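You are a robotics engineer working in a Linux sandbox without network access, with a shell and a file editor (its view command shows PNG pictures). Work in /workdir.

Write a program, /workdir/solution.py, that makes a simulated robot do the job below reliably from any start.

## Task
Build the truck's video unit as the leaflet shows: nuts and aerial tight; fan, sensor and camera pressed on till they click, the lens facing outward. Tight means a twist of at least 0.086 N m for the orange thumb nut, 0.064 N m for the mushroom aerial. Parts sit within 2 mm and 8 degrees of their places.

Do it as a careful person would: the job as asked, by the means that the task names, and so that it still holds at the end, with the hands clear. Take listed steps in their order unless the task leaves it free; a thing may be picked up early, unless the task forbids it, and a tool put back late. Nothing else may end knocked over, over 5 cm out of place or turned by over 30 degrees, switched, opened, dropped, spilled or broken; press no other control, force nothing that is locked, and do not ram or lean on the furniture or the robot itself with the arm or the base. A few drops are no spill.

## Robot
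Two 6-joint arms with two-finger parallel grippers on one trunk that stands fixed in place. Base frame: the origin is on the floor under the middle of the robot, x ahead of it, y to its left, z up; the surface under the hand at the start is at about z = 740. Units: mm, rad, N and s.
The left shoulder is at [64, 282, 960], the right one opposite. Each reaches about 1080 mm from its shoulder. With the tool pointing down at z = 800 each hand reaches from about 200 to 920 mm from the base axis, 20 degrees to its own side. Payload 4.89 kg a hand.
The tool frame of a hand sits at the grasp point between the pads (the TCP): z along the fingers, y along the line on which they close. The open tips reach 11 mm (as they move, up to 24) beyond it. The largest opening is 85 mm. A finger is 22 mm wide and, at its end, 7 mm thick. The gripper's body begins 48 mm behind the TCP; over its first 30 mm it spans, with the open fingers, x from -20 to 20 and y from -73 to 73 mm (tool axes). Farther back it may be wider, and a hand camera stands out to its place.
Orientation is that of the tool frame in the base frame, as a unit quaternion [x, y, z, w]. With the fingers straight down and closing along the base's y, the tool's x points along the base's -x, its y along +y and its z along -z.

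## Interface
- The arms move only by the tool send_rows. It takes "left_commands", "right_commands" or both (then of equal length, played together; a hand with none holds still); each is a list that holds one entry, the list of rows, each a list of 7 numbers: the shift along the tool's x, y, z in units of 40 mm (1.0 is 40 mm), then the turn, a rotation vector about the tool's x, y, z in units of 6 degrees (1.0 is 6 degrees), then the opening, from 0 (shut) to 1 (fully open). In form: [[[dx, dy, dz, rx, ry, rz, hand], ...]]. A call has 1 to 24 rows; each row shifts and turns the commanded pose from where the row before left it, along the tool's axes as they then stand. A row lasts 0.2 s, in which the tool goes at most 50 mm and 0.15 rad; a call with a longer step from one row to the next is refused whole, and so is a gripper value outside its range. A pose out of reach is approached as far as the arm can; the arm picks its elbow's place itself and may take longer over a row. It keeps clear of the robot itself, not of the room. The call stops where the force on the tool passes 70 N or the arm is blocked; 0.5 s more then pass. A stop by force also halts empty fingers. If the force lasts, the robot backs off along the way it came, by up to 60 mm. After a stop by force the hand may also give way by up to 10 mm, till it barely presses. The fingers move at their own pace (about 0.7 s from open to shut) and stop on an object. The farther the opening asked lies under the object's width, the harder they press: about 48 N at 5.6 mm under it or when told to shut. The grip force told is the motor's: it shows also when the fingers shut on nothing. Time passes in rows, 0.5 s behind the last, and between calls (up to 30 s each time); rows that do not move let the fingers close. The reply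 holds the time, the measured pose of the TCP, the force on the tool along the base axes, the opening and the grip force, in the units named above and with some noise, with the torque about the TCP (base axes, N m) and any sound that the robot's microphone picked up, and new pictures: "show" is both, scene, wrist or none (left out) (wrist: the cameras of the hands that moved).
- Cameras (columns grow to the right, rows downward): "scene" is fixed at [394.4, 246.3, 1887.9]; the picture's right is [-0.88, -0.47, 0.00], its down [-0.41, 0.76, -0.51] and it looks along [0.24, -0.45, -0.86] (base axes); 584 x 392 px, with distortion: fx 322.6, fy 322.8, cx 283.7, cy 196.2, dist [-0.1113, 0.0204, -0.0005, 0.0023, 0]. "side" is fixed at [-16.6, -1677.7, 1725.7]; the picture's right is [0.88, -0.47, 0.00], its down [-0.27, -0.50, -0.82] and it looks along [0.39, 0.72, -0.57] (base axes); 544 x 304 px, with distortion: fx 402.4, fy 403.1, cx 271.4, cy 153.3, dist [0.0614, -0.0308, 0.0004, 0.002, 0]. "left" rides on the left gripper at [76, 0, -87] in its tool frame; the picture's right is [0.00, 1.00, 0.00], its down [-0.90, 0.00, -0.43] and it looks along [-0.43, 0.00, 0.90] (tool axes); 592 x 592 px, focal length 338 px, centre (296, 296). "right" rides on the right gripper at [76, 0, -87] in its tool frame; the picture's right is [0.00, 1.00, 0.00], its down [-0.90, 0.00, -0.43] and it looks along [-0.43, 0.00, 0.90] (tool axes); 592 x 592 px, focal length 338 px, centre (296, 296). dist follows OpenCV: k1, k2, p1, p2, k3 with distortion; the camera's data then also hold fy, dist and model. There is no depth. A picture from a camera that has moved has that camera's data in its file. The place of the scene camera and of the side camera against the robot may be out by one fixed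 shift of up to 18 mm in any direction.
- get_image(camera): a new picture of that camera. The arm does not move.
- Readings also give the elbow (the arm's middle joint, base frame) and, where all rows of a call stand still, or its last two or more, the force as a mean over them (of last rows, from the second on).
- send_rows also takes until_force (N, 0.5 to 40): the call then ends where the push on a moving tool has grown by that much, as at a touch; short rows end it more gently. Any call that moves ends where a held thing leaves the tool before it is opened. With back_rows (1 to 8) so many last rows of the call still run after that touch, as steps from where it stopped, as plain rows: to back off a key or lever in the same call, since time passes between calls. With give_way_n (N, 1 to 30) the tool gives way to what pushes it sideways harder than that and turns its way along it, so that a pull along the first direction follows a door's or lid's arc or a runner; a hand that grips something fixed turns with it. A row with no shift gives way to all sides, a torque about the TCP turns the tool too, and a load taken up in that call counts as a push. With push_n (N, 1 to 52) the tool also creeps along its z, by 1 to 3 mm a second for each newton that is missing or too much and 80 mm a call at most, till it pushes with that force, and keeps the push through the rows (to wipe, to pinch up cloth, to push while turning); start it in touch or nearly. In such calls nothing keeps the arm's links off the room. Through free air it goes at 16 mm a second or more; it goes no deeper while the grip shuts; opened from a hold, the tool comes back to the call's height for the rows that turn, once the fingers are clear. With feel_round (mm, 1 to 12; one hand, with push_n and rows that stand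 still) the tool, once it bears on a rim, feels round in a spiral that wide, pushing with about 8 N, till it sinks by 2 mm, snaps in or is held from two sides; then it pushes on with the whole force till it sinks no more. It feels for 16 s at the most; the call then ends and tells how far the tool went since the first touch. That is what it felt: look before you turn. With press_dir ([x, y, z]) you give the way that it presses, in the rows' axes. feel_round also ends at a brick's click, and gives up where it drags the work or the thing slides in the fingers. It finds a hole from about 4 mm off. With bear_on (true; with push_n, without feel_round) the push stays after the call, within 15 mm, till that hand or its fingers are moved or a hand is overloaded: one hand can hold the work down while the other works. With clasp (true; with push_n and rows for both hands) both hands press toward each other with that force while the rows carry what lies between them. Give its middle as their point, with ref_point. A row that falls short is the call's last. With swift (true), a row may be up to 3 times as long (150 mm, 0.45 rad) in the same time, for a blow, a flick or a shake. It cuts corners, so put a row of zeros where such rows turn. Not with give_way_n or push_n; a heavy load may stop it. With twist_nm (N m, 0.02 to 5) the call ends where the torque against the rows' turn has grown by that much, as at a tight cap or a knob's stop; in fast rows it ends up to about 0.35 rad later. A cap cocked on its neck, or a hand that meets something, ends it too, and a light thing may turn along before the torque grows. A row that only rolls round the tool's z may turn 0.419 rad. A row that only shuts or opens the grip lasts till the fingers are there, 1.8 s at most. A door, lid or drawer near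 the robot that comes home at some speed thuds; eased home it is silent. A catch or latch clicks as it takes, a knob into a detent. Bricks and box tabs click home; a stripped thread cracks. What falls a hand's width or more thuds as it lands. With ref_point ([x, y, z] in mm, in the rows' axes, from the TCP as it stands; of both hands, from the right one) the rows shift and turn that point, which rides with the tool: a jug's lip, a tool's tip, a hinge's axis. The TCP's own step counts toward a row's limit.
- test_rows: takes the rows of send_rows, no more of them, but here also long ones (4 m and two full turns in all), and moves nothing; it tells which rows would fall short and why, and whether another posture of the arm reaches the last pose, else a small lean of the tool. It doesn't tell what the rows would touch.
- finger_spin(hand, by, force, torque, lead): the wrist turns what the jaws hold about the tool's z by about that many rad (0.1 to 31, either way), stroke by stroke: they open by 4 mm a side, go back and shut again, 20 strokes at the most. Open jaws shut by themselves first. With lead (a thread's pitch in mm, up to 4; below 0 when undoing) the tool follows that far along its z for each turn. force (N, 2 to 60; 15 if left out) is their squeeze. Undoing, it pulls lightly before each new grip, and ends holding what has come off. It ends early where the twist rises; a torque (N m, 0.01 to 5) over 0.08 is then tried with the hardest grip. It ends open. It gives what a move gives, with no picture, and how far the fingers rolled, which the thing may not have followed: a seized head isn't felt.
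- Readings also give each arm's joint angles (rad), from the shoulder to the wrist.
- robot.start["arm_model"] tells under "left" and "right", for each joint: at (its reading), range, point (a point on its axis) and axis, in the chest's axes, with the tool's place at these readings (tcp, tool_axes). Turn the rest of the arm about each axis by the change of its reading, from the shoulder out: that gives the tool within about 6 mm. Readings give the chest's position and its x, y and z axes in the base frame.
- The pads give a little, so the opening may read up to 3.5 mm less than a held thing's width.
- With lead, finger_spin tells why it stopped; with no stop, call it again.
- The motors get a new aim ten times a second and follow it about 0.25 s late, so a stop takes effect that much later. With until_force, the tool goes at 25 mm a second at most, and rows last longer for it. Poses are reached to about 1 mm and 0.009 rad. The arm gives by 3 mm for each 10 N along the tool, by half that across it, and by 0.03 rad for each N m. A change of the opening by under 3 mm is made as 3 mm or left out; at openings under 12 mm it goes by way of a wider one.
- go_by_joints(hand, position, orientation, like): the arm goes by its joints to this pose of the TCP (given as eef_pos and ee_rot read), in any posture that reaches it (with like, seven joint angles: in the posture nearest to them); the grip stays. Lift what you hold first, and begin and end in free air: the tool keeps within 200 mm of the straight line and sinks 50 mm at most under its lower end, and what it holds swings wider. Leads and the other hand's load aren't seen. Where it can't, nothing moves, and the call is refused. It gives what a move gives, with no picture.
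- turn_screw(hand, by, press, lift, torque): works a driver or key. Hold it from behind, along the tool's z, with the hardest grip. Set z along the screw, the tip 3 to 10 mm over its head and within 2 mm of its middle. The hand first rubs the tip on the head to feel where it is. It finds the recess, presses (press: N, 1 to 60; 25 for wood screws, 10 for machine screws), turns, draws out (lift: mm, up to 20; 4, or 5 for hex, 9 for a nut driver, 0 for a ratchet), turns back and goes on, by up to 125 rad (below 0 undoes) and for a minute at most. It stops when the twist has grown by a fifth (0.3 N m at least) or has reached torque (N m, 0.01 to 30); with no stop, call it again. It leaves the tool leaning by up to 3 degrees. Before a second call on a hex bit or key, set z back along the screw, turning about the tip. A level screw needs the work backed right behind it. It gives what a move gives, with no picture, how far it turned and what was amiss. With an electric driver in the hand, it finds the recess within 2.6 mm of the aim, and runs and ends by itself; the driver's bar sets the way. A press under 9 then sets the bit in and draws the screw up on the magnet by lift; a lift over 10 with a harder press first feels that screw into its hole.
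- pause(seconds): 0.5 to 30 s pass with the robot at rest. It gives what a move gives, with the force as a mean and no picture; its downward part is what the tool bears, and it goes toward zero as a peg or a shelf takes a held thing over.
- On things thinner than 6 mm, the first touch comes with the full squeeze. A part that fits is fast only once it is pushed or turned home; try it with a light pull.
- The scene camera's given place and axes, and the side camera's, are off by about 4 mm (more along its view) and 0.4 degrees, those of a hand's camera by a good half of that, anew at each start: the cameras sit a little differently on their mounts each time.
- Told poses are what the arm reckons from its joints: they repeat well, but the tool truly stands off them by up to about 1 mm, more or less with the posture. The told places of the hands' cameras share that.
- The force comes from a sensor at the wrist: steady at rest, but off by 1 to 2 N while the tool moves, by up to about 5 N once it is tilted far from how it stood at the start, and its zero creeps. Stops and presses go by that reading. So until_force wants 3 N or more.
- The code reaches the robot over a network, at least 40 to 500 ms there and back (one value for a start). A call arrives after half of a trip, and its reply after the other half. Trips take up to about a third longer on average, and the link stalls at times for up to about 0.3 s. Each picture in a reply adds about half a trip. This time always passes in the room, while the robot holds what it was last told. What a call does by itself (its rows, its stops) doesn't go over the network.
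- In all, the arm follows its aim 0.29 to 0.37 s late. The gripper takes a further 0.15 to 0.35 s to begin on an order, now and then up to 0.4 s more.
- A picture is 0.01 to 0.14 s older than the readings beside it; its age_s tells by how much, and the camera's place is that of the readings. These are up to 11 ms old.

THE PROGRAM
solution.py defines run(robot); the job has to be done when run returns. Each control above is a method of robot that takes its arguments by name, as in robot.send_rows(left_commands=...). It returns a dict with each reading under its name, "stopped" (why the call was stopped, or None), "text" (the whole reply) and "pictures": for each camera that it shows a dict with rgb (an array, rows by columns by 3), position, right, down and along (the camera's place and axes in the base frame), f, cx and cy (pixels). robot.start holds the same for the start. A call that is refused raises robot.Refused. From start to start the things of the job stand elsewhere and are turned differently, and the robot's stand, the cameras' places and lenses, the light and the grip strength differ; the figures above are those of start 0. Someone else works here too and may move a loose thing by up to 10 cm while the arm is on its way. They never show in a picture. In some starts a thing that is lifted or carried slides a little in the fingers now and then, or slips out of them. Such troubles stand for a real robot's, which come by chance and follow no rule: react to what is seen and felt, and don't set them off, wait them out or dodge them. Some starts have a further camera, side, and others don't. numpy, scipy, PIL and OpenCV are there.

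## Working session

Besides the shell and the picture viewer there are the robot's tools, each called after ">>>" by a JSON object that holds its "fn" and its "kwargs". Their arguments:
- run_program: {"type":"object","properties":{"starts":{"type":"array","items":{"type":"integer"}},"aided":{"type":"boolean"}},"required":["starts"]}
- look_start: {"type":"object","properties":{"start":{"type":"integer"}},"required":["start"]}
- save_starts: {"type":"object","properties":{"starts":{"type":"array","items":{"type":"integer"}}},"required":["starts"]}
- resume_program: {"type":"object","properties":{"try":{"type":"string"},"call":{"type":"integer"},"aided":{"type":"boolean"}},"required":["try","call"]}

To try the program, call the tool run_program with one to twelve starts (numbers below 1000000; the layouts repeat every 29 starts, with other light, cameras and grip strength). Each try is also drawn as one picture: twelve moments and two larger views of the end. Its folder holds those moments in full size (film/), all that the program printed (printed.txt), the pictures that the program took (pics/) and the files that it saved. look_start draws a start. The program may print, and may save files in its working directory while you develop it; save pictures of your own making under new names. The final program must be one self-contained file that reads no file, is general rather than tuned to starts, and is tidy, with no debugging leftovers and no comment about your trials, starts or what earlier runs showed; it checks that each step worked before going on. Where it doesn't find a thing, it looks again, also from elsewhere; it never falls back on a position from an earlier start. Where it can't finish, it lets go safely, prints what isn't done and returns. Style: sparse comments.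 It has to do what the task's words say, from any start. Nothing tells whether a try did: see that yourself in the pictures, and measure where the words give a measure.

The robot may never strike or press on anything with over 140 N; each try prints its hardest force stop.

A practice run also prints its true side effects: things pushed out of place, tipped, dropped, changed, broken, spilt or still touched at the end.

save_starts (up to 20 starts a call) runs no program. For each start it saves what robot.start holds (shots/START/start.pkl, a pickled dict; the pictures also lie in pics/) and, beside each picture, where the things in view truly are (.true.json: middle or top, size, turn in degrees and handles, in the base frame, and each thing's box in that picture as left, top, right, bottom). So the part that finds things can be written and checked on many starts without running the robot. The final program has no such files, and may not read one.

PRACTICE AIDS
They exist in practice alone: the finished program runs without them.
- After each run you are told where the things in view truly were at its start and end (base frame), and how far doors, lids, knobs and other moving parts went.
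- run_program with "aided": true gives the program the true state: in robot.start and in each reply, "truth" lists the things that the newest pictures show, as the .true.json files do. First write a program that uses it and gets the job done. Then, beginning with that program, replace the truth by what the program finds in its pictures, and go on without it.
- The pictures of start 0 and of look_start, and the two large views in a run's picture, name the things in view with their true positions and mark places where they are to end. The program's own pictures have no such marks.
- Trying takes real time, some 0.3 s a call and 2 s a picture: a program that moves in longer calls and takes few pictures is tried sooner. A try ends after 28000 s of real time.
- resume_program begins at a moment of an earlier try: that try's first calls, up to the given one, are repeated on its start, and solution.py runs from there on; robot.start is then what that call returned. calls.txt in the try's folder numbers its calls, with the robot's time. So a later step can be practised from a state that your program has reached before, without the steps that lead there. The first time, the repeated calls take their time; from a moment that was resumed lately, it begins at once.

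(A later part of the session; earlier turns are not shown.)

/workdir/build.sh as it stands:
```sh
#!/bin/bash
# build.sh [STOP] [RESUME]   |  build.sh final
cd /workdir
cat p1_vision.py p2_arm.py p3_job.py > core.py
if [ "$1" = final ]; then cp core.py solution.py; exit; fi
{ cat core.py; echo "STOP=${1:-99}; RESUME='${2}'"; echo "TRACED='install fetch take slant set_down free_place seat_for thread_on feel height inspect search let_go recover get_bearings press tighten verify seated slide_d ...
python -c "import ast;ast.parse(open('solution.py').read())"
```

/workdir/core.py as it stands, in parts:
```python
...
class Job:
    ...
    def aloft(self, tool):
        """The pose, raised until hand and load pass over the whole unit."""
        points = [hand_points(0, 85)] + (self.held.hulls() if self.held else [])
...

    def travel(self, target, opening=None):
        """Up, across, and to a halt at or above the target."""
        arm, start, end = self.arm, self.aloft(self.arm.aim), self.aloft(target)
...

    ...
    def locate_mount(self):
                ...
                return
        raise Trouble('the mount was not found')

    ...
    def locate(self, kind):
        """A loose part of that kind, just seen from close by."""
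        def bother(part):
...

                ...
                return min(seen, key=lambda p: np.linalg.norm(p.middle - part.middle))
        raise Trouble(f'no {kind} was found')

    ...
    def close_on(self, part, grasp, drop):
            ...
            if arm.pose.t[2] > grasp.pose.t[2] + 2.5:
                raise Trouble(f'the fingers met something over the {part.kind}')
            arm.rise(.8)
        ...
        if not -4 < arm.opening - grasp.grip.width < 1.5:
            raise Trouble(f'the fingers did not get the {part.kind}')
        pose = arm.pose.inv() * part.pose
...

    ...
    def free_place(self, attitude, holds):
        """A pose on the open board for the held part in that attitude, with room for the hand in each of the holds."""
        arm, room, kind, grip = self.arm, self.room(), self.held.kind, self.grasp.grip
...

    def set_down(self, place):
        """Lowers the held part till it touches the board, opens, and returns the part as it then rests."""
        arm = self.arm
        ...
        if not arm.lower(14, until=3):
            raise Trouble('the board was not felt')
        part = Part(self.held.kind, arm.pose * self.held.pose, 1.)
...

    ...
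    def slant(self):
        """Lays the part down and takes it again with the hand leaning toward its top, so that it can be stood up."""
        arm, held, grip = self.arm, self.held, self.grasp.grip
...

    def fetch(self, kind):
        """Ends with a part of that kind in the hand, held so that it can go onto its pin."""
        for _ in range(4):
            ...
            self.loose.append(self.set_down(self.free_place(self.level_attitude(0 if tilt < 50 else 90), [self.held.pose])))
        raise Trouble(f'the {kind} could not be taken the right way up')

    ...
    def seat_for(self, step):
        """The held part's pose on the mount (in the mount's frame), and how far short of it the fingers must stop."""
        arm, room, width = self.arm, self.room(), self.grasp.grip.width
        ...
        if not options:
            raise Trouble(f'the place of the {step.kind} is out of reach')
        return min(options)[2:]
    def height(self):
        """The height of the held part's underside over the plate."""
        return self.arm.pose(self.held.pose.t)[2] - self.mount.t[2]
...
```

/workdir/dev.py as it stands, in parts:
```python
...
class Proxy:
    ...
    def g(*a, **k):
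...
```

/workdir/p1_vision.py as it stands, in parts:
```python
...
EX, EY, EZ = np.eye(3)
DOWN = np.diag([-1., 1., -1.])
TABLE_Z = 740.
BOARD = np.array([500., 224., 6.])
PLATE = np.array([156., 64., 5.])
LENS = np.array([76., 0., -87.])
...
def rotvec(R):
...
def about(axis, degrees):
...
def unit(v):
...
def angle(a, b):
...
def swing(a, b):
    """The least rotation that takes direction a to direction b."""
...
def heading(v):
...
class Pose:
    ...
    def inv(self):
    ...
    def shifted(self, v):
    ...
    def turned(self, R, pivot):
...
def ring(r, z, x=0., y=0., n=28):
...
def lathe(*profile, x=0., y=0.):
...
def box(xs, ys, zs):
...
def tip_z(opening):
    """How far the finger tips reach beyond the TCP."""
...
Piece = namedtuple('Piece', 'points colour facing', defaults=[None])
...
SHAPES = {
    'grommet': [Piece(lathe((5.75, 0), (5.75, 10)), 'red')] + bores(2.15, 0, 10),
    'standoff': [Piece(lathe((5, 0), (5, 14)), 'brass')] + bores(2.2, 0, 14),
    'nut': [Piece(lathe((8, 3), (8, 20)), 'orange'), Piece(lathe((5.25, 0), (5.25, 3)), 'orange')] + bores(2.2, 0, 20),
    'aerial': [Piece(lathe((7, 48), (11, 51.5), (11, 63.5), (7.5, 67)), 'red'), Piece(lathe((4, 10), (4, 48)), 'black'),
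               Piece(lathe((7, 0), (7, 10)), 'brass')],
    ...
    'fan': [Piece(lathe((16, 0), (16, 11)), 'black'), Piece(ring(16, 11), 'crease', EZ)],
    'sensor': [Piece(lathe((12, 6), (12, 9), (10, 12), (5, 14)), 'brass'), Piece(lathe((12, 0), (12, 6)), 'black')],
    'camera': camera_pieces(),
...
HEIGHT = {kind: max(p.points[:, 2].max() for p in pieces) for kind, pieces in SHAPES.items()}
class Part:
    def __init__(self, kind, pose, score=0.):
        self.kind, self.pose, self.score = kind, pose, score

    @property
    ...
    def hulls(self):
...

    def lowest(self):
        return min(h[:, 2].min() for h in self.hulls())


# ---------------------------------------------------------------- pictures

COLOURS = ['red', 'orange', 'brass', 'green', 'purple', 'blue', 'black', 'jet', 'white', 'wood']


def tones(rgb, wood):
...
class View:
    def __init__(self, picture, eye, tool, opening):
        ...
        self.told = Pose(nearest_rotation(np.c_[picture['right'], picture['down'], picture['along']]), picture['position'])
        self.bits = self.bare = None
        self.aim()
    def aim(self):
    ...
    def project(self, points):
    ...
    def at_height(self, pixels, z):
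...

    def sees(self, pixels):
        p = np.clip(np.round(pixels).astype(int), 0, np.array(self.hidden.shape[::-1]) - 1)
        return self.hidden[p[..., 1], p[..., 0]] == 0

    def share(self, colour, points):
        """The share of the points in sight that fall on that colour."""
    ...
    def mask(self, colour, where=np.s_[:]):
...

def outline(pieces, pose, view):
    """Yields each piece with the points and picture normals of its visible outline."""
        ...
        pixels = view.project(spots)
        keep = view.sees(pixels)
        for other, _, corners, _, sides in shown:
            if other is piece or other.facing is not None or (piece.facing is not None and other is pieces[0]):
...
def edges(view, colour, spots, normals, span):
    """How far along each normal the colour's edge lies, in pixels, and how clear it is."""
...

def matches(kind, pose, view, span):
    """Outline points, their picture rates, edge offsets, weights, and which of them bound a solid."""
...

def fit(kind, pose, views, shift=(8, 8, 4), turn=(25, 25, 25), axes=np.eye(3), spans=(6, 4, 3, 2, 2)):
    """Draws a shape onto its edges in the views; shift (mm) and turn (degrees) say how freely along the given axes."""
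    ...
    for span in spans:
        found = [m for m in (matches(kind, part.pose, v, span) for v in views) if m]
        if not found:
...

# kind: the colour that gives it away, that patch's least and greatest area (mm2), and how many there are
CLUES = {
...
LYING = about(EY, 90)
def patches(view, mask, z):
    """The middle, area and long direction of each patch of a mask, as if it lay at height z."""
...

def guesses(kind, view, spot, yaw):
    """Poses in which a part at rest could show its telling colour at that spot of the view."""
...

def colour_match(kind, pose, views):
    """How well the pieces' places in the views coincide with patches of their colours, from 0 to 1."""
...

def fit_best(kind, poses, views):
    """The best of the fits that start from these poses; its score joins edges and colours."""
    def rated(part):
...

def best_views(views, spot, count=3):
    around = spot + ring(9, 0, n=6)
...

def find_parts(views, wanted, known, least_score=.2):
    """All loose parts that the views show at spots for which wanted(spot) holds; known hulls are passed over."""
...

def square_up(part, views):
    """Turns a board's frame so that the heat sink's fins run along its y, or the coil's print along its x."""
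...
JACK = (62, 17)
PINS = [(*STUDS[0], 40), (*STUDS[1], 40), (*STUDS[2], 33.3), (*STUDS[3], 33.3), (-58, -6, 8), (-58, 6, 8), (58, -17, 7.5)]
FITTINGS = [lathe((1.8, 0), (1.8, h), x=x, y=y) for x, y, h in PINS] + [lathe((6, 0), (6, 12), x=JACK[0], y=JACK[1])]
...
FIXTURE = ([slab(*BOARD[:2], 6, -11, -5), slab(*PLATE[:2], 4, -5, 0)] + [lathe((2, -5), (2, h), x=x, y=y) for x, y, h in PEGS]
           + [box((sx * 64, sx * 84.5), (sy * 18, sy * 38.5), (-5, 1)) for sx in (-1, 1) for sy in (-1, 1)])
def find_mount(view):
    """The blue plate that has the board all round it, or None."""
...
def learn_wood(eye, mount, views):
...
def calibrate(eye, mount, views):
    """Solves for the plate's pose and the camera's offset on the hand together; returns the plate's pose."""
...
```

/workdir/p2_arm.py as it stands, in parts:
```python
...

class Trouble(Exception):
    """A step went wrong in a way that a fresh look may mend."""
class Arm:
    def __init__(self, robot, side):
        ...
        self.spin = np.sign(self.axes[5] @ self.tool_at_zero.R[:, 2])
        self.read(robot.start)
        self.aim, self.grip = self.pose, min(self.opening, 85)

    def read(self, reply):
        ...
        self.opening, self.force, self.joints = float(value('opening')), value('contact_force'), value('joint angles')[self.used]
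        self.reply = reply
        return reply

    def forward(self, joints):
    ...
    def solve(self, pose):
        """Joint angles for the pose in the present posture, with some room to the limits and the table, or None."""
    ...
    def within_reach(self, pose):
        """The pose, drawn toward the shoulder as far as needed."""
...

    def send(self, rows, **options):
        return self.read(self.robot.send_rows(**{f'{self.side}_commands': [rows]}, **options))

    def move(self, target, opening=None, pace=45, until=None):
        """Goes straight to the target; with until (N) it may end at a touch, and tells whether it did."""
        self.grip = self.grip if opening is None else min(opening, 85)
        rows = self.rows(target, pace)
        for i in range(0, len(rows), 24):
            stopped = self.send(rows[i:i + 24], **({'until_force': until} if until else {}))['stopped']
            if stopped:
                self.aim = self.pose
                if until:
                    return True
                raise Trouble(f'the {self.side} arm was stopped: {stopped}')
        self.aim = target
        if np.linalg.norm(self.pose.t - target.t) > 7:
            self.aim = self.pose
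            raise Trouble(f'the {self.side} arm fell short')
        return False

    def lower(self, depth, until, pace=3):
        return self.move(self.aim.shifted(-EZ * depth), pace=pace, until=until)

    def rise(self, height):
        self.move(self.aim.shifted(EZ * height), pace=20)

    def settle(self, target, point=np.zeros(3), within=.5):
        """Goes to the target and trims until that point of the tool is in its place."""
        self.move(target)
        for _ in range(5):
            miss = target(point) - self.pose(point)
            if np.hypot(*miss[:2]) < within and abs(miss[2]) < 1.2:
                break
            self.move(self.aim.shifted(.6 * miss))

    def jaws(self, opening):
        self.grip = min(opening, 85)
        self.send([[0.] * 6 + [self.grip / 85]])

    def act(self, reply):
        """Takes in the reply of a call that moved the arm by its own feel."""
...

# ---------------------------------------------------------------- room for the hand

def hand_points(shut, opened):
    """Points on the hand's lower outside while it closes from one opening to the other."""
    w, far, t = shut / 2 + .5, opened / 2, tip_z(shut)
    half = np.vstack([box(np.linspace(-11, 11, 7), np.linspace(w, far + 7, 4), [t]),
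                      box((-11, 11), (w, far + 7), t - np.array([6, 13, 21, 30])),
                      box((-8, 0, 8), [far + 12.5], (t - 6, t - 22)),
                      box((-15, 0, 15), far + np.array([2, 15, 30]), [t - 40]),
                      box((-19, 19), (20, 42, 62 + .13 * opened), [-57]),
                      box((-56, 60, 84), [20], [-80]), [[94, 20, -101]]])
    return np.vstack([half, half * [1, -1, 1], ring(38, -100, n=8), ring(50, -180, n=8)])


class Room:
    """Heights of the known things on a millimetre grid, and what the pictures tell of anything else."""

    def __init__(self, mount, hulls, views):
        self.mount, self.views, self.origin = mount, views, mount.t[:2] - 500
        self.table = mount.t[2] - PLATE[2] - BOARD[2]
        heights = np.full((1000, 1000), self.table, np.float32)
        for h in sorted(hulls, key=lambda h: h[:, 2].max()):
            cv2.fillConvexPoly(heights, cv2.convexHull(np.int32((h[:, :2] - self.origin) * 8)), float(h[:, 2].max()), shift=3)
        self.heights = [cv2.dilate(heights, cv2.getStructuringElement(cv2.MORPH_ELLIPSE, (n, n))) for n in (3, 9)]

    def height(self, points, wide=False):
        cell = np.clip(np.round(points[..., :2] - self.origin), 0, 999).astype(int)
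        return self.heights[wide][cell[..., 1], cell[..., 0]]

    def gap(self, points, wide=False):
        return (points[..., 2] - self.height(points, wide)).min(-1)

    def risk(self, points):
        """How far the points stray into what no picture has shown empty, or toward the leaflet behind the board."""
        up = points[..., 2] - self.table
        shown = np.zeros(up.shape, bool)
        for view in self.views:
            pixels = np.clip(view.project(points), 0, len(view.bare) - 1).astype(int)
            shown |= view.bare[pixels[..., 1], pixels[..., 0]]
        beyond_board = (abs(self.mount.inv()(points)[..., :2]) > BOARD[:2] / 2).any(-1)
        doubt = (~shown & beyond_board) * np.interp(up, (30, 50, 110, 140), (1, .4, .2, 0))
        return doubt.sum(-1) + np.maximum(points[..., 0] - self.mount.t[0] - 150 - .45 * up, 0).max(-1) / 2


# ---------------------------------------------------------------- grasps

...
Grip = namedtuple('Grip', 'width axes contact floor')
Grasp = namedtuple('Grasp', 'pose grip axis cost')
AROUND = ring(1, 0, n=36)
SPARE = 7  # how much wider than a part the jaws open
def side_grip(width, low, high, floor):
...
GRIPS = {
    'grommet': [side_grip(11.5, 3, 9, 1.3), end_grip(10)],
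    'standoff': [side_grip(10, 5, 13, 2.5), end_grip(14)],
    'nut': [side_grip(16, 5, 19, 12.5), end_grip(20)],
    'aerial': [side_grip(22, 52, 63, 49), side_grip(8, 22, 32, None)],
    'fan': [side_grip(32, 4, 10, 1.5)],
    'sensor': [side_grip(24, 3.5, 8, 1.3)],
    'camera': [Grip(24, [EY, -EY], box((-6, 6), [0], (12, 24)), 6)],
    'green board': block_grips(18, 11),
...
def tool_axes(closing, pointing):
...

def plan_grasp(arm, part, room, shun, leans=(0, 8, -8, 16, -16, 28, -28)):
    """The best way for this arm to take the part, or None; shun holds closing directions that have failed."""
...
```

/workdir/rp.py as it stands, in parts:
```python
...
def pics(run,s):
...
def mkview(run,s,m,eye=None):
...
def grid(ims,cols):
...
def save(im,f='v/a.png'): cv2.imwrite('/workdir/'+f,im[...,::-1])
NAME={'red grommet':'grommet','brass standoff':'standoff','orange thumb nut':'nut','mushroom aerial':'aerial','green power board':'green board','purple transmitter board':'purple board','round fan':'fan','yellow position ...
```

View /workdir/v/a.png

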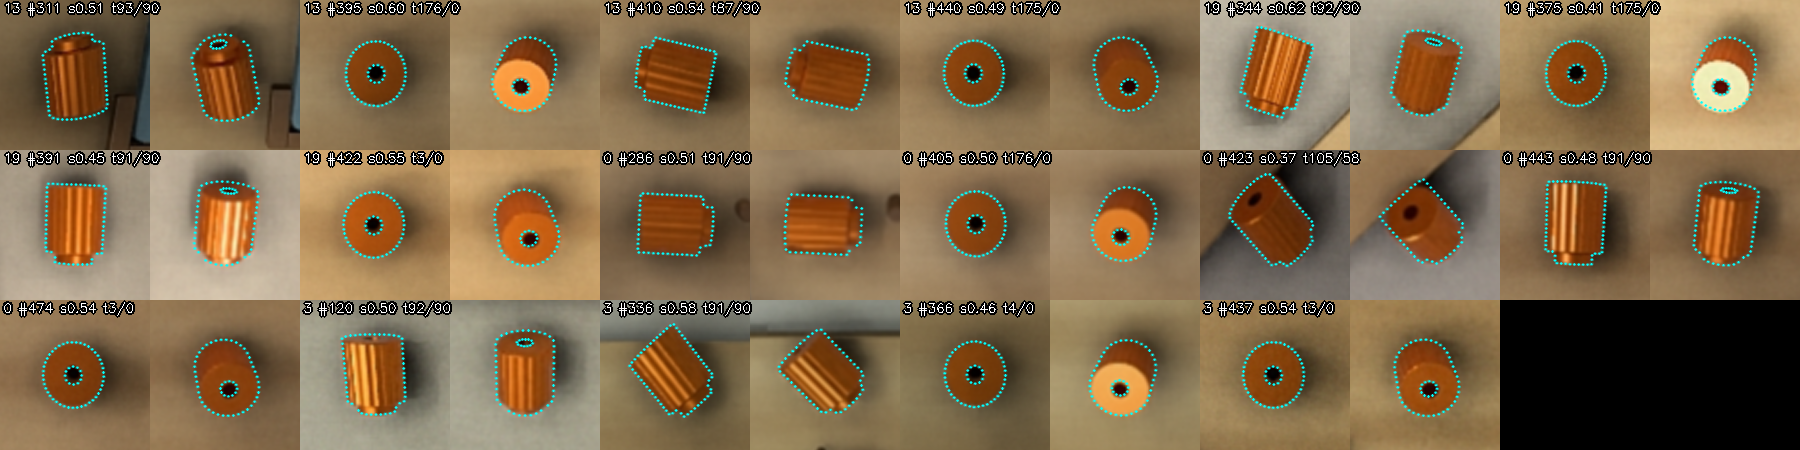

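```bash
cd /workdir && mkdir -p old && cp p1_vision.py p2_arm.py p3_job.py old/ && python - <<'E'
s=open('p1_vision.py').read()
def rep(a,b,n=1):
    global s
    assert s.count(a)>=1,(a,)
    s=s.replace(a,b)
rep("""    'sensor': [Piece(lathe((12, 6), (12, 9), (10, 12), (5, 14)), 'brass'), Piece(lathe((12, 0), (12, 6)), 'black')],""",
"""    'sensor': [Piece(lathe((12, 6), (12, 9), (10, 12), (5, 14)), 'brass'), Piece(lathe((12, 0), (12, 6)), 'black')],""")
rep("""        self.kind, self.pose, self.score = kind, pose, score
""","""        self.kind, self.pose, self.score, self.flat = kind, pose, score, False
""")
rep("""    def lowest(self):
        return min(h[:, 2].min() for h in self.hulls())
""","""    def lowest(self):
        return min(h[:, 2].min() for h in self.hulls())

    def highest(self):
        return max(h[:, 2].max() for h in self.hulls())

    def within(self, frame):
        return Part(self.kind, frame * self.pose, self.score)
""")
rep("self.bits = self.bare = None","self.bits = None")
rep("""    def sees(self, pixels):
        p = np.clip(np.round(pixels).astype(int), 0, np.array(self.hidden.shape[::-1]) - 1)
        return self.hidden[p[..., 1], p[..., 0]] == 0
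""","""    def sees(self, pixels, hidden=None):
        p = np.clip(np.round(pixels).astype(int), 0, np.array(self.hidden.shape[::-1]) - 1)
        return (self.hidden if hidden is None else hidden)[p[..., 1], p[..., 0]] == 0
""")
rep("def outline(pieces, pose, view):","def outline(pieces, pose, view, hidden=None):")
rep("keep = view.sees(pixels)\n","keep = view.sees(pixels, hidden)\n")
a=s.index("def matches("); b=s.index("def fit(")
s=s[:a]+'''def matches(kind, pose, view, span, riders=()):
    """Outline points, their picture rates, edge offsets, weights, and which of them bound a solid."""
    rows, hidden = [], view.hidden
    for part in [r.within(pose) for r in sorted(riders, key=Part.highest, reverse=True)] + [Part(kind, pose)]:
        for piece, spots, normals in outline(SHAPES[part.kind], part.pose, view, hidden):
            if riders and piece.colour in ('hole', 'gold'):
                continue
            offset, weight = edges(view, piece.colour, spots, normals, span)
            rate = view.rate(spots, normals)
            if part.kind == 'plate':
                weight *= rate[:, 2] > -.1  # where its side shows, the edge is double
            rows.append((spots, rate, offset, weight, np.full(len(spots), piece.colour not in ('hole', 'crease', 'gold'))))
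        if riders:
            hidden = hidden | view.cover(part.hulls(), 2)
    return [np.concatenate(c) for c in zip(*rows)]


'''+s[b:]
rep("axes=np.eye(3), spans=(6, 4, 3, 2, 2)):","axes=np.eye(3), spans=(6, 4, 3, 2, 2), riders=()):")
rep("matches(kind, part.pose, v, span) for v in views)","matches(kind, part.pose, v, span, riders) for v in views)")
a=s.index("def guesses("); b=s.index("def colour_match(")
s=s[:a]+'''def guesses(kind, view, spot, yaw, level):
    """Poses in which a part resting at that level could show its telling colour at that spot of the view."""
    def put(R, anchor):
        part = Part(kind, Pose(R, -R @ np.array(anchor, float)))
        return part.pose.shifted(view.at_height(view.project(spot), level - part.lowest()))

    middle = EZ * HEIGHT[kind] / 2
    if 'board' in kind:
        return [put(about(EZ, yaw), (0, 0, 2))]
    if kind in ('fan', 'sensor'):
        return [put(np.eye(3), 1.3 * middle)]
    if kind == 'camera':
        leans = [np.eye(3), LYING] + [about(EY, a) for a in (-45, -22, 22, 45)] + [about(EX, a) for a in (-90, -45, -22, 22, 45, 90)]
        return [put(about(EZ, a) @ lean, (-15, 0, 18)) for a in range(0, 360, 15) for lean in leans]
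    if kind == 'aerial':
        return [put(about(EZ, a) @ about(EY, 86), (0, 0, 57)) for a in range(0, 360, 6)] + [put(np.eye(3), (0, 0, 60))]
    leans = [(90, a) for a in range(0, 360 if kind == 'nut' else 180, 45)] + [(55, a) for a in range(0, 360, 45) if kind == 'nut']
    return [put(about(EZ, a) @ about(EY, lean), middle) for lean, a in [(0, 0)] + leans]


'''+s[b:]
a=s.index("def fit_best("); b=s.index("def best_views(")
s=s[:a]+'''def rated(part, views):
    part.score *= colour_match(part.kind, part.pose, views) ** .5
    return part


def fit_best(kind, poses, views):
    """The best of the fits that start from these poses; its score joins edges and colours."""
    if len(poses) > 20:
        match = np.array([colour_match(kind, p, views) for p in poses])
        poses = [poses[i] for i in np.argsort(-match)[:3 if kind == 'aerial' else 24] if match[i] > .3] or poses[:1]
    spans = (12, 9, 6, 4) if kind == 'camera' else (7, 5, 3)
    tries = sorted((rated(fit(kind, p, views, shift=(8, 8, 6), spans=spans), views) for p in poses), key=lambda p: -p.score)
    return max((rated(fit(kind, p.pose, views, spans=(4, 3, 2, 2)), views) for p in tries[:3]), key=lambda p: p.score)


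def lay_flat(part, views, level):
    """The part refitted as resting squarely at that level, where the pictures allow that."""
    tilt = angle(part.axis, EZ)
    rest = 0 if tilt < 45 or part.kind not in ROUND else 86.5 if part.kind == 'aerial' else 90
    if part.kind in SPACERS and tilt > 135:
        rest = 180
    if abs(tilt - rest) > (10 if part.kind in SPACERS + ('nut',) else 6):
        return part
    flat = Part(part.kind, part.pose.turned(about(unit(np.cross(EZ, part.axis)), rest - tilt), part.middle))
    sight = part.middle - np.mean([v.pose.t for v in views], 0)
    if abs(level - flat.lowest()) > 4:
        return part
    flat = fit(part.kind, flat.pose.shifted(sight * (level - flat.lowest()) / sight[2]), views, (3, 3, .01), (.01, .01, 10), spans=(4, 3, 2, 2))
    flat.flat = True
    return flat if rated(flat, views).score > .75 * part.score else part


'''+s[b:]
a=s.index("def find_parts("); b=s.index("def square_up(")
s=s[:a]+'''def find_parts(views, wanted, known, kinds=CLUES, levels=(TABLE_Z + 3,)):
    """All loose parts that the views show at spots for which wanted(spot) holds; known hulls are passed over."""
    taken = [v.cover(known, 2) | v.hidden for v in views]
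    parts = []
    for kind in kinds:
        colour, smallest, largest = CLUES[kind]
        z, tried = np.mean(levels) + (18 if kind == 'camera' else 8), []
        while True:
            spots = [(v, spot, yaw) for v, used in zip(views, taken) for spot, area, yaw in patches(v, v.mask(colour) & (used == 0), z)
                     if smallest < area < largest and wanted(spot) and all(np.linalg.norm(spot - t) > 4 for t in tried)]
            if not spots:
                break
            view, spot, yaw = min(spots, key=lambda s: np.linalg.norm(s[1] - s[0].pose.t))
            tried.append(spot)
            near = best_views(views, spot)
            if not near:
                continue
            part = max((fit_best(kind, guesses(kind, view, spot, yaw, level), near) for level in levels), key=lambda p: p.score)
            if part.score > .18 and min(levels) - 8 < part.lowest() < max(levels) + 13:
                parts.append(part)
                for v, used in zip(views, taken):
                    used |= v.cover(part.hulls(), 2)
    return parts


'''+s[b:]
a=s.index("# kind: the colour that"); b=s.index("LYING =")
s=s[:a]+'''# the colour that gives a part away, and that patch's least and greatest area (mm2)
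CLUES = {
    'green board': ('green', 1000, 3600), 'purple board': ('purple', 1000, 3600), 'aerial': ('red', 220, 700),
    'fan': ('black', 500, 1700), 'sensor': ('brass', 270, 750), 'camera': ('jet', 30, 330),
    'nut': ('orange', 130, 520), 'grommet': ('red', 55, 280), 'standoff': ('brass', 35, 260),
}
SPACERS = ('grommet', 'standoff')
ROUND = SPACERS + ('nut', 'aerial')
'''+s[b:]
open('p1_vision.py','w').write(s)

s=open('p2_arm.py').read()
rep("""        self.read(robot.start)
        self.aim, self.grip = self.pose, min(self.opening, 85)
""","""        self.snaps = self.holds = 0
        self.read(robot.start)
        self.aim, self.grip = self.pose, min(self.opening, 85)
""")
rep("""        self.reply = reply
        return reply
""","""        self.snaps += any(line.startswith('heard') and 'snap' in line for line in reply['text'].splitlines())
        return reply
""")
a=s.index("    def send("); b=s.index("# ---------------------------------------------------------------- room")
s=s[:a]+'''    def send(self, rows, **options):
        """Plays the rows and tells why they were stopped, if they were."""
        stopped = self.read(self.robot.send_rows(**{f'{self.side}_commands': [rows]}, **options))['stopped']
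        if stopped:
            self.aim = self.pose
        if self.holds and (self.opening < self.holds - 4.5 or 'left the tool' in str(stopped)):
            self.holds, self.aim = 0, self.pose
            raise Trouble('the part slipped out of the fingers')
        return stopped

    def move(self, target, opening=None, pace=45, until=None):
        """Goes straight to the target; with until (N) it may end at a touch, and tells whether it did."""
        self.grip = self.grip if opening is None else min(opening, 85)
        for _ in range(2):
            rows = self.rows(target, pace)
            for i in range(0, len(rows), 24):
                if stopped := self.send(rows[i:i + 24], **({'until_force': until} if until else {})):
                    if until:
                        return True
                    raise Trouble(f'the {self.side} arm was stopped: {stopped}')
            self.aim = target
            short = np.linalg.norm(self.pose.t - target.t) + 100 * np.linalg.norm(rotvec(self.pose.R @ target.R.T))
            if until or short < 5:
                return False
            if np.linalg.norm(self.force) > 12:
                break
            self.aim = self.pose
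        raise Trouble(f'the {self.side} arm fell short')

    def lower(self, depth, until, pace=3):
        return self.move(self.aim.shifted(-EZ * depth), pace=pace, until=until)

    def rise(self, height):
        self.move(self.aim.shifted(EZ * height), pace=20)

    def settle(self, target, point=np.zeros(3), within=.5):
        """Goes to the target and trims until that point of the tool is in its place."""
        self.move(target)
        for _ in range(5):
            miss = target(point) - self.pose(point)
            if np.hypot(*miss[:2]) < within and abs(miss[2]) < 1.2:
                break
            self.send(self.rows(self.aim.shifted(.6 * miss), 45))
            self.aim = self.aim.shifted(.6 * miss)
        self.aim, self.bias = self.aim, None

    def push(self, force, rows=6, roll=0, **options):
        """Presses straight down, rolling by that much (rad) in each row."""
        row = [0, 0, 0, 0, 0, roll / np.radians(6), self.grip / 85]
        stopped = self.send([row] * rows, push_n=force, press_dir=(self.pose.R.T @ -EZ).tolist(), **options)
        if not stopped:
            self.aim = self.pose.shifted(-EZ * .46 * np.clip(self.force[2], 0, force))  # the aim stays where the arm's give left it
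        return stopped

    def jaws(self, opening):
        self.grip, self.holds = min(opening, 85), 0
        self.send([[0.] * 6 + [self.grip / 85]])

    def twirl(self, by, torque):
        reply = self.read(self.robot.finger_spin(hand=self.side, by=by, force=30, torque=torque, lead=PITCH))
        self.aim, self.grip = self.pose, self.opening
        return reply

    def look(self):
        self.read(self.robot.pause(seconds=.5))
        return View(self.robot.get_image(camera=self.side)['pictures'][self.side], self.eye, self.pose, self.opening)


'''+s[b:]
rep("        self.aim, self.bias = self.aim, None\n","")
rep("class Trouble(Exception):","PITCH = .5\n\n\nclass Trouble(Exception):")
a=s.index("def hand_points("); b=s.index("# ---------------------------------------------------------------- grasps")
s=s[:a]+'''def hand_points(shut, opened):
    """Points on the hand's outside while it closes from one opening to the other: FINGERS on the fingers, then the rest."""
    w, far, t, elbow = shut / 2 + .5, opened / 2, tip_z(shut), 62 + .13 * opened
    finger = np.vstack([box(np.linspace(-11, 11, 7), np.linspace(w, far + 7, 4), [t]),
                        box((-11, 11), (w, far + 7), t - np.arange(4, 33, 4)), box((-8, 0, 8), [far + 12.5], t - np.arange(6, 33, 5))])
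    link = [box((-17, 0, 17), [y], [z]) for y, z in np.linspace((far + 30, t - 40), (elbow, -57), 4)]
    rest = np.vstack([box((-15, 0, 15), far + np.array([2, 15]), [t - 40]), box((-19, 19), np.linspace(7, elbow - 8, 4), (-48, -62)),
                      box((-56, -42, 56, 70, 84), (7, 20), [-80]), box((-56, 94), (7, 20), (-92, -104, -116))] + link)
    mirror = [1, -1, 1]
    return np.vstack([finger, finger * mirror, rest, rest * mirror, ring(38, -80, n=12), ring(50, -170, n=8), ring(90, -250, n=8)])


FINGERS = 2 * (28 + 32 + 18)


def widened(heights, radius):
    return cv2.dilate(heights, cv2.getStructuringElement(cv2.MORPH_ELLIPSE, (2 * radius + 1,) * 2))


class Clutter:
    """How high unknown things may stand round the work, carved down by the pictures, on a 4 mm grid."""

    def __init__(self, centre):
        self.origin, self.heights = centre[:2] - 500, np.full((250, 250), 100, np.float32)

    def carve(self, view, known):
        bare = np.uint8(view.mask('wood') | view.mask('white')) | view.cover(known, 4)
        unseen = cv2.morphologyEx(1 - bare, cv2.MORPH_OPEN, np.ones((5, 5), np.uint8)) | view.hidden
        for up in range(0, 100, 8):
            rows, columns = np.nonzero(self.heights > up)
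            points = np.c_[self.origin + 4 * np.c_[columns, rows], np.full(len(rows), TABLE_Z + 3 + up)]
            empty = view.sees(view.project(points), unseen)
            self.heights[rows[empty], columns[empty]] = up


class Room:
    """Heights of the known things on a millimetre grid, with the clutter round them."""

    def __init__(self, mount, hulls, clutter):
        self.mount, self.origin, self.table = mount, clutter.origin, mount.t[2] - PLATE[2] - BOARD[2]
        heights = np.full((1000, 1000), self.table, np.float32)
        for h in sorted(hulls, key=lambda h: h[:, 2].max()):
            cv2.fillConvexPoly(heights, cv2.convexHull(np.int32((h[:, :2] - self.origin) * 8)), float(h[:, 2].max()), shift=3)
        self.heights = {reach: widened(heights, reach) for reach in (1, 4, 9)}
        self.clutter = [widened(clutter.heights, reach) for reach in (1, 4)]

    def read(self, grid, points):
        cell = np.clip(np.round((points[..., :2] - self.origin) * len(grid) / 1000), 0, len(grid) - 1).astype(int)
        return grid[cell[..., 1], cell[..., 0]]

    def over(self, points, reach):
        """How high the points are over the known things within that reach of them."""
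        return points[..., 2] - self.read(self.heights[reach], points)

    def gap(self, hand, reach=1):
        return min(self.over(hand[:FINGERS], reach).min(), self.over(hand[FINGERS:], 9).min() - 2)

    def risk(self, points):
        """How far the points stray into what no picture has shown empty, or toward the leaflet behind the board."""
        up = points[..., 2] - self.table
        inside, beside = (up < self.read(grid, points) for grid in self.clutter)
        doubt = (inside + .4 * beside * (up > 25)) * np.interp(up, (40, 50), (1, .4))
        beyond = (points[..., 0] - self.mount.t[0] - 160 - .45 * up) * (up > 35)
        return 2 * np.sqrt(doubt.sum(-1)) + np.maximum(beyond, 0).max(-1) / 4


'''+s[b:]
rep("Grasp = namedtuple('Grasp', 'pose grip axis cost')","Grasp = namedtuple('Grasp', 'pose grip axis cost risk')")
rep("""    'aerial': [side_grip(22, 52, 63, 49), side_grip(8, 22, 32, None)],""","""    'aerial': [side_grip(22, 52, 63, 49), side_grip(8, 22, 32, None)],""")
rep("""    'camera': [Grip(24, [EY, -EY], box((-6, 6), [0], (12, 24)), 6)],""","""    'camera': [Grip(24, [EY, -EY], box((-6, 6), [0], (12, 24)), 6), Grip(29.5, [EX, -EX], box([-4.75], (-4, 4), (14, 22)), None)],""")
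a=s.index("def plan_grasp(")
s=s[:a]+'''def plan_grasp(arm, part, room, shun):
    """The best way for this arm to take the part, or None; shun holds closing directions that have failed."""
    upright = angle(part.axis, EZ) < 50
    options = []
    for grip in GRIPS[part.kind]:
        contact = part.pose(grip.contact)
        points, tip = hand_points(grip.width, grip.width + SPARE), tip_z(grip.width)
        for axis in grip.axes:
            closing = part.pose.R @ axis
            if abs(closing[2]) > .62:
                continue
            square = [tool_axes(closing, -part.axis)] if upright and grip.floor else []
            for R in square + [about(closing, lean) @ tool_axes(closing, -EZ) for lean in (0, 8, -8, 16, -16, 28, -28, 38, -38)]:
                askew = angle(R[:, 2], -part.axis)
                for aside in (0, 6, -6):
                    depth = (contact @ R[:, 2]).max() - contact.mean(0) @ R[:, 2] + min(.45 * grip.width + 2, 7)
                    pose = Pose(R, contact.mean(0) + R @ [aside, 0, depth - tip])
                    if square:
                        pose = pose.shifted(R[:, 2] * min(part.pose.inv()(pose(points[:28]))[:, 2].min() - grip.floor, 0))
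                    for _ in range(2):
                        pose = pose.shifted(-R[:, 2] * max(1.1 - room.gap(pose(points)), 0) / -R[2, 2])
                    local, hand = pose.inv()(contact), pose(points)
                    cover = np.clip(np.minimum(tip - local[:, 2], 11.5 - abs(local[:, 0])) / 2.5, 0, 1).mean()
                    cover = min(cover * (2.2 if part.kind == 'nut' and upright else 1), 1)
                    if cover < .3 or room.gap(hand) < .5:
                        continue
                    cost = (25 * (1 - cover) + .12 * angle(R[:, 2], -EZ) + .5 * abs(aside) + 6 * (grip.floor is None)
                            - .6 * min(room.gap(hand, 4), 0) + .015 * angle(R[:, 0], -EX) + sum(10 * abs(closing @ s) ** 4 for s in shun))
                    if upright:
                        cost += 7 * (askew > 1 or aside != 0)
                    elif part.kind not in ROUND:
                        cost += .5 * max(askew - 55, 0)
                    elif part.kind not in SPACERS:
                        cost += 6 * (R[:, 0] @ part.axis < 0)
                    risk = room.risk(hand)
                    options.append(Grasp(pose, grip, axis, cost + risk, risk))
    return next((g for g in sorted(options, key=lambda g: g.cost) if arm.solve(g.pose) is not None), None)
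'''
open('p2_arm.py','w').write(s)
E
cat > p3_job.py <<'E'


# ---------------------------------------------------------------- the job

# where a part goes on the mount, and the heights of its underside when home, when it first bears, and when it meets its pin
Step = namedtuple('Step', 'kind x y seat bears entry')
STEPS = ([Step('grommet', x, y, 0, 0, h) for x, y, h in PINS[:4]] + [Step('green board', 0, 0, 10, 10, 40)]
         + [Step('standoff', x, y, 12, 12, h) for x, y, h in PINS[:4]] + [Step('purple board', 0, 0, 26, 26, 40)]
         + [Step('nut', x, y, 28, 31, h) for x, y, h in PINS[:2]]
         + [Step('fan', 0, 0, 38.5, 40.3, 46), Step('camera', -58, 0, 0, 1.3, 8), Step('sensor', 58, -17, 0, 2, 7.5),
            Step('aerial', *JACK, 4, 6.5, 12)])
TIGHT = {'nut': .086, 'aerial': .064}
CLICKS = ('fan', 'camera', 'sensor')
SLANT = 40  # the hand's lean when it takes a lying part that is to be stood up
SLANT_TIP = {'grommet': -1, 'standoff': 0, 'nut': 8, 'aerial': 51}  # where along that part the finger tips go
SPIN_TIP = {'nut': 43, 'aerial': 58}  # the finger tips' height over the plate when they turn a part


class Job:
    def __init__(self, robot):
        self.robot = robot
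        self.arms = {side: Arm(robot, side) for side in ('left', 'right')}
        self.arm = self.mount = self.clutter = self.held = self.grasp = self.lost_at = None
        self.plate_z, self.loose, self.placed, self.failed = {}, [], [], []
        self.searches = self.retries = 0
        self.chance = np.random.default_rng(0)

    # ---- moving about

    def park(self, arm):
        arm.move(Pose(arm.aim.R, np.r_[arm.aim.t[:2], max(arm.aim.t[2], 900)]))
        arm.move(Pose(DOWN, [430, 430 * arm.sign, 1050]))

    def use(self, side):
        arm = self.arms[side]
        if arm is not self.arm:
            self.park(self.arms['left' if side == 'right' else 'right'])
            self.arm = arm
            if side in self.plate_z:
                self.mount.t[2] = self.plate_z[side]
        return arm

    def aloft(self, tool):
        """The pose, raised until hand and load pass over the whole unit."""
        points = np.vstack([hand_points(0, 85)] + (self.held.hulls() if self.held else []))
        ceiling = self.mount.t[2] + max([56] + [p.highest() + 9 for p in self.placed])
        return tool.shifted(EZ * max(ceiling - tool(points)[:, 2].min(), 0))

    def travel(self, target, opening=None):
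        """Up, across, and to a halt at or above the target."""
        arm, start, end = self.arm, self.aloft(self.arm.aim), self.aloft(target)
        if start.t[2] > arm.aim.t[2] + 3:
            arm.move(start, pace=25)
        arm.move(end, opening)

    def look_from(self, tool):
        self.travel(self.arm.within_reach(self.aloft(tool)), None if self.held else 85)
        return self.arm.look()

    def facing(self, tool, point, slope):
        """The pose, aloft and shifted so that the camera sees the point at that slope to the fingers' direction."""
        tool = self.aloft(tool)
        sight = tool.R @ [-slope, 0, 1]
        return tool.shifted(point - tool(LENS) - sight * (point[2] - tool(LENS)[2]) / sight[2])

    def whim(self):
        """A little chance in the choices, so that a failed one isn't simply repeated."""
        return 2 * self.retries * self.chance.random()

    # ---- what is known of the place

    def mounted(self):
        return [self.mount(h) for h in FITTINGS + [h for p in self.placed for h in p.hulls()]]

    def things(self, without=None):
        return [self.mount(h) for h in FIXTURE] + self.mounted() + [h for p in self.loose if p is not without for h in p.hulls()]

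    def room(self, without=None):
        return Room(self.mount, self.things(without), self.clutter)

    def above(self, spot, size, margin=0):
        return (abs(self.mount.inv()(spot)[:2]) < size[:2] / 2 + margin).all()

    def in_bounds(self, spot):
        x, y, _ = spot - self.mount.t
        return -320 < x < 220 and abs(y) < 420

    def note(self, parts, views):
        noted = []
        for part in parts:
            near = best_views(views, part.middle) or views
            level = self.mount.t[2] - PLATE[2] - (0 if self.above(part.middle, BOARD) else BOARD[2])
            part = lay_flat(part, near, level)
            if 'board' in part.kind:
                square_up(part, near)
            noted.append(part)
        self.loose = noted + [p for p in self.loose
                              if all(np.linalg.norm(p.middle - q.middle) > (20 if p.kind == q.kind else 6) for q in noted)]
        for view in views:
            self.clutter.carve(view, self.things()[1:])
        return noted

    # ---- looking

    def locate_mount(self):
        arm = self.use('right')
        for x, y in ((620, -20), (520, 60), (720, 60), (620, -200), (600, 200)):
            arm.move(arm.within_reach(Pose(DOWN, [x, y, 1060])), 85)
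            self.mount = find_mount(arm.look())
            if self.mount:
                self.clutter = Clutter(self.mount.t)
                return
        raise Trouble('the mount was not found')

    def get_bearings(self, side):
        arm = self.use(side)
        views = []
        for R in (about(EZ, -75), about(EY, -22), np.eye(3), about(EX, -22 * arm.sign), about(EZ, 75)):
            R = R @ DOWN
            views.append(self.look_from(Pose(R, self.mount.t - R @ (LENS + 190 * unit(np.array([-.26, 0, .97]))))))
        learn_wood(arm.eye, self.mount, views)
        self.mount = calibrate(arm.eye, self.mount, views)
        self.plate_z[side] = self.mount.t[2]
        self.survey([(-60, 60 * arm.sign), (-60, 200 * arm.sign), (70, 200 * arm.sign), (70, 60 * arm.sign)], views[2:3])

    def survey(self, places, views=(), yaw=0):
        """Looks down from these places round the mount and notes the loose parts."""
        views = list(views) + [self.look_from(Pose(about(EZ, yaw) @ DOWN, self.mount.t + [x, y, 140])) for x, y in places]
        self.note(find_parts(views, self.in_bounds, self.mounted()), views)

    def inspect(self, spot, kind):
        """Two close views of a spot; returns the parts of that kind that they show."""
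        arm = self.arm
        for yaw in np.array([0, 45, 90, 135]) * arm.sign + 35 * (self.retries % 3):
            R = about(EZ, -yaw) @ DOWN
            over = np.r_[spot[:2], self.mount.t[2] + 95 + 25 * self.above(spot, PLATE, 20)]
            poses = [Pose(R, over - R @ [x, y, 0]) for x, y in ((68, 0), (0, 30 * arm.sign))]
            if all(arm.solve(p) is not None and p.t[0] < self.mount.t[0] + 175 for p in poses):
                break
        views = [self.look_from(p) for p in poses]
        self.loose = [p for p in self.loose if np.hypot(*(p.middle - spot)[:2]) > 45]
        found = find_parts(views, lambda s: self.in_bounds(s) and np.hypot(*(s - spot)[:2]) < 130, self.mounted())
        if self.above(spot, PLATE, 30) and not any(p.kind == kind for p in found):
            found += self.fallen_on_mount(views, kind)
        return [p for p in self.note(found, views) if p.kind == kind]

    def fallen_on_mount(self, views, kind):
        alike = [p for p in self.placed if CLUES[p.kind][0] == CLUES[kind][0]]
        known = [self.mount(h) for h in FITTINGS[-1:] + [h for p in alike for h in p.hulls()]]
        found = find_parts(views, lambda s: self.above(s, PLATE, 30), known, [kind], self.mount.t[2] + np.array([0, 12, 26, 38]))
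        seats = np.array([self.mount([x, y, 0])[:2] for x, y, _ in PINS[:4]])
        return [p for p in found if p.score > .25 and np.linalg.norm(seats - p.middle[:2], axis=1).min() > 4]

    def search(self, kind):
        """Looks where a part was last lost, or else over all the work, from new places each time."""
        if self.lost_at is not None:
            spot, self.lost_at = self.lost_at, None
            x, y, _ = spot - self.mount.t
            self.survey([(min(x + dx, 130), y + dy) for dx, dy in ((-10, -45), (70, 45))])
            if self.above(spot, PLATE, 70) and not any(p.kind == kind for p in self.loose):
                self.inspect(self.mount.t, kind)
            return
        self.searches += 1
        shift, yaw = [(0, 0), (-45, 30), (25, -30), (-100, 0)][self.searches // 2 % 4]
        arm = self.use(self.arm.side if self.searches % 2 else 'left' if self.arm.side == 'right' else 'right')
        self.survey([(x + shift, y * arm.sign) for x, y in ((-70, 20), (-70, 170), (-70, 300), (60, 300), (60, 170), (60, 20))], yaw=yaw)
        if not any(p.kind == kind for p in self.loose):
            self.inspect(self.mount([40 * (-1) ** self.searches, 0, 0]), kind)

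    def locate(self, kind):
        """A loose part of that kind, just seen from close by."""
        def bother(part):
            far_side = (part.middle[1] > 0) != (self.arm.side == 'left')
            return far_side + 3 * len(self.shunned(part)) + 10 * max(.35 - part.score, 0) + 2 * (angle(part.axis, EZ) > 20)

        for _ in range(7):
            known = [p for p in self.loose if p.kind == kind]
            if not known:
                self.search(kind)
                continue
            part = min(known, key=bother)
            if abs(part.middle[1]) > 60 and np.hypot(*(part.middle - self.arm.pivots[0])[:2]) > 780:
                self.use('left' if part.middle[1] > 0 else 'right')
            elif len(self.shunned(part)) == 2 and abs(part.middle[1]) < 150:
                self.use('left' if self.arm.side == 'right' else 'right')
            seen = [p for p in self.inspect(part.middle, kind) if np.hypot(*(p.middle - part.middle)[:2]) < 35]
            if seen:
                return min(seen, key=lambda p: np.linalg.norm(p.middle - part.middle))
            self.lost_at = part.middle
        raise Trouble(f'no {kind} was found')

    def shunned(self, part):
        return [closing for spot, closing in self.failed if np.linalg.norm(spot - part.middle) < 12]

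    def check_hold(self, view):
        """Measures how the part sits in the hand, and takes it out of the view."""
        tool = view.tool
        held = self.held.within(tool)
        tries = [fit(held.kind, held.pose.shifted(tool.R @ [slid, 0, 0]), [view], (3, .7, .3), (1, 5, 1), tool.R, (7, 5, 3, 2, 2))
                 for slid in (0, 3.5, -3.5)]
        best = max(tries, key=lambda p: p.score * (1.15 if p is tries[0] else 1))
        if best.score > .12:
            self.held = best.within(tool.inv())
        view.hidden = view.hidden | view.cover(self.held.within(tool).hulls(), 6)

    def check_mount(self, view):
        """Measures where the mount stands now; tells whether the view showed it well."""
        for spans in ((8, 5, 3, 2, 2), (24, 16, 10, 6, 3, 2)):
            seen = fit('plate', self.mount, [view], (4, 4, .05), (.01, .01, 3), spans=spans, riders=self.placed)
            if seen.score > .25:
                self.mount = seen.pose
                return True
        return False

    def find_mount_again(self):
        arm = self.arm
        arm.move(self.aloft(arm.aim))
        arm.move(arm.within_reach(Pose(DOWN, self.mount.t + [20, 0, 230])))
        view = arm.look()
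        seen = find_mount(view)
        if seen:
            turn = (heading(seen.R[:, 0]) - heading(self.mount.R[:, 0]) + 90) % 180 - 90
            self.mount = Pose(about(EZ, turn) @ self.mount.R, np.r_[seen.t[:2], self.mount.t[2]])
        self.check_mount(view)

    # ---- taking and setting down

    def take(self, part):
        arm, room = self.arm, self.room()
        grasp = plan_grasp(arm, part, self.room(without=part), self.shunned(part))
        self.failed.append((part.middle, EZ if grasp is None else grasp.pose.R[:, 1]))
        if grasp is None:
            raise Trouble(f'there is no way to take the {part.kind}')
        hand = grasp.pose(hand_points(grasp.grip.width, grasp.grip.width + SPARE))
        drop = 5 + max(-room.gap(hand, 4), part.highest() - hand[:, 2].min())
        ready = grasp.pose.shifted(EZ * drop)
        self.travel(ready, grasp.grip.width + SPARE)
        if grasp.risk > .5 and arm.move(ready, pace=5, until=5):
            raise Trouble(f'the hand met something near the {part.kind}')
        arm.settle(ready, EZ * 24, within=.7)
        self.close_on(part, grasp, drop)
        self.failed.pop()

    def close_on(self, part, grasp, drop):
        arm = self.arm
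        if arm.lower(drop, until=4):
            if arm.pose.t[2] > grasp.pose.t[2] + 2.5:
                raise Trouble(f'the fingers met something over the {part.kind}')
            arm.rise(.8)
        arm.jaws(0)
        if not -3.5 < arm.opening - grasp.grip.width < 1.5:
            raise Trouble(f'the fingers did not get the {part.kind}')
        pose = arm.pose.inv() * part.pose
        middle, closing = pose(grasp.grip.contact.mean(0)), pose.R @ grasp.axis
        self.held = Part(part.kind, pose.turned(swing(closing, EY * np.sign(closing[1])), middle).shifted(-EY * middle[1]))
        self.grasp, arm.holds, self.lost_at = grasp, arm.opening, None
        self.loose.remove(part)

    def let_go(self):
        self.arm.jaws(self.grasp.grip.width + SPARE)
        self.held = None

    def level_attitude(self, lean):
        """The held part's rotation with its axis as nearly that far from upright as the hand can bring it."""
        axis = self.held.axis
        askew = angle(axis, -EZ)
        across = EY if abs(axis[1]) < .5 else EX
        lean = np.clip(lean, askew - 52, askew + 55)
        up = min((about(across, a) @ axis for a in (lean, -lean)), key=lambda u: u[2] - .1 * u[0])
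        return swing(DOWN @ up, EZ) @ DOWN @ self.held.pose.R

    def free_place(self, attitude, holds):
        """A pose on the open board for the held part in that attitude, with room for the hand in each of the holds."""
        arm, room, kind, grip = self.arm, self.room(), self.held.kind, self.grasp.grip
        level = room.table + BOARD[2]
        spots = self.mount(box(np.arange(-210, 211, 15), np.arange(-75, 76, 15), [-PLATE[2]]))
        wish = (self.mount.t + [0, 130 * arm.sign, 0] + arm.pose.t) / 2
        spots = spots[np.argsort(np.linalg.norm(spots - wish, axis=1) + [30 * self.whim() for _ in spots])]
        hand = hand_points(grip.width, grip.width + SPARE)
        for radius in (grip.width / 2 + 28, grip.width / 2 + 14):
            disc = np.vstack([ring(r, 0, n=int(r)) for r in np.arange(4, radius, 5)])
            for spot in spots[(abs(room.over(spots[:, None] + disc, 4)) < .5).all(1)]:
                places = []
                for yaw in range(0, 360, 30):
                    part = Part(kind, Pose(about(EZ, yaw) @ attitude, spot))
                    part.pose.t += np.r_[(spot - part.pose(grip.contact.mean(0)))[:2], level - part.lowest()]
                    tools = [part.pose * h.inv() for h in holds]
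                    body = np.vstack(part.hulls())
                    points = np.vstack([t(hand) for t in tools] + [body])
                    over = room.over(points, 9)
                    open_board = points[:, 2] - over < level + .5
                    if (open_board | (over > 8)).all() and abs(room.over(body, 1) - body[:, 2] + level).max() < .5 and room.risk(points) < .5:
                        places.append((angle(tools[0].R[:, 0], arm.pose.R[:, 0]), yaw, part.pose, tools))
                for _, _, pose, tools in sorted(places):
                    if all(arm.solve(t) is not None and arm.solve(self.aloft(t)) is not None for t in tools):
                        return pose
        raise Trouble('there is no free place on the board')

    def set_down(self, place):
        """Lowers the held part till it touches the board, opens, and returns the part as it then rests."""
        arm = self.arm
        self.check_hold(self.look_from(place * self.held.pose.inv()))
        arm.move((place * self.held.pose.inv()).shifted(EZ * 12), pace=25)
        if not arm.lower(20, until=3):
            raise Trouble('the board was not felt')
        part = self.held.within(arm.pose)
        part.pose.t[2] = place.t[2]
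        part.score = 1
        self.let_go()
        self.loose.append(part)
        return part

    def put_aside(self):
        """Sets the held part down on the board, turned as near to the way that it is wanted as may be."""
        kind, tilt = self.held.kind, angle(self.arm.pose.R @ self.held.axis, EZ)
        lean = 0 if kind not in ROUND or kind in SPACERS and angle(self.held.axis, -EZ) < 35 and tilt < 50 else 86.5 if kind == 'aerial' else 90
        self.set_down(self.free_place(self.level_attitude(lean), [self.held.pose]))

    def slant(self):
        """Lays the part down and takes it again with the hand leaning toward its top, so that it can be stood up."""
        arm, held, grip = self.arm, self.held, self.grasp.grip
        axis, up = about(EY, SLANT) @ EX, about(EY, SLANT) @ -EZ
        rise = 11 * np.sin(np.radians(SLANT)) + 1.2 - grip.width / 2
        hold = Pose(swing(held.axis, axis) @ held.pose.R, EZ * tip_z(grip.width) - axis * SLANT_TIP[held.kind] - up * rise)
        part = self.set_down(self.free_place(self.level_attitude(86.5 if held.kind == 'aerial' else 90), [held.pose, hold]))
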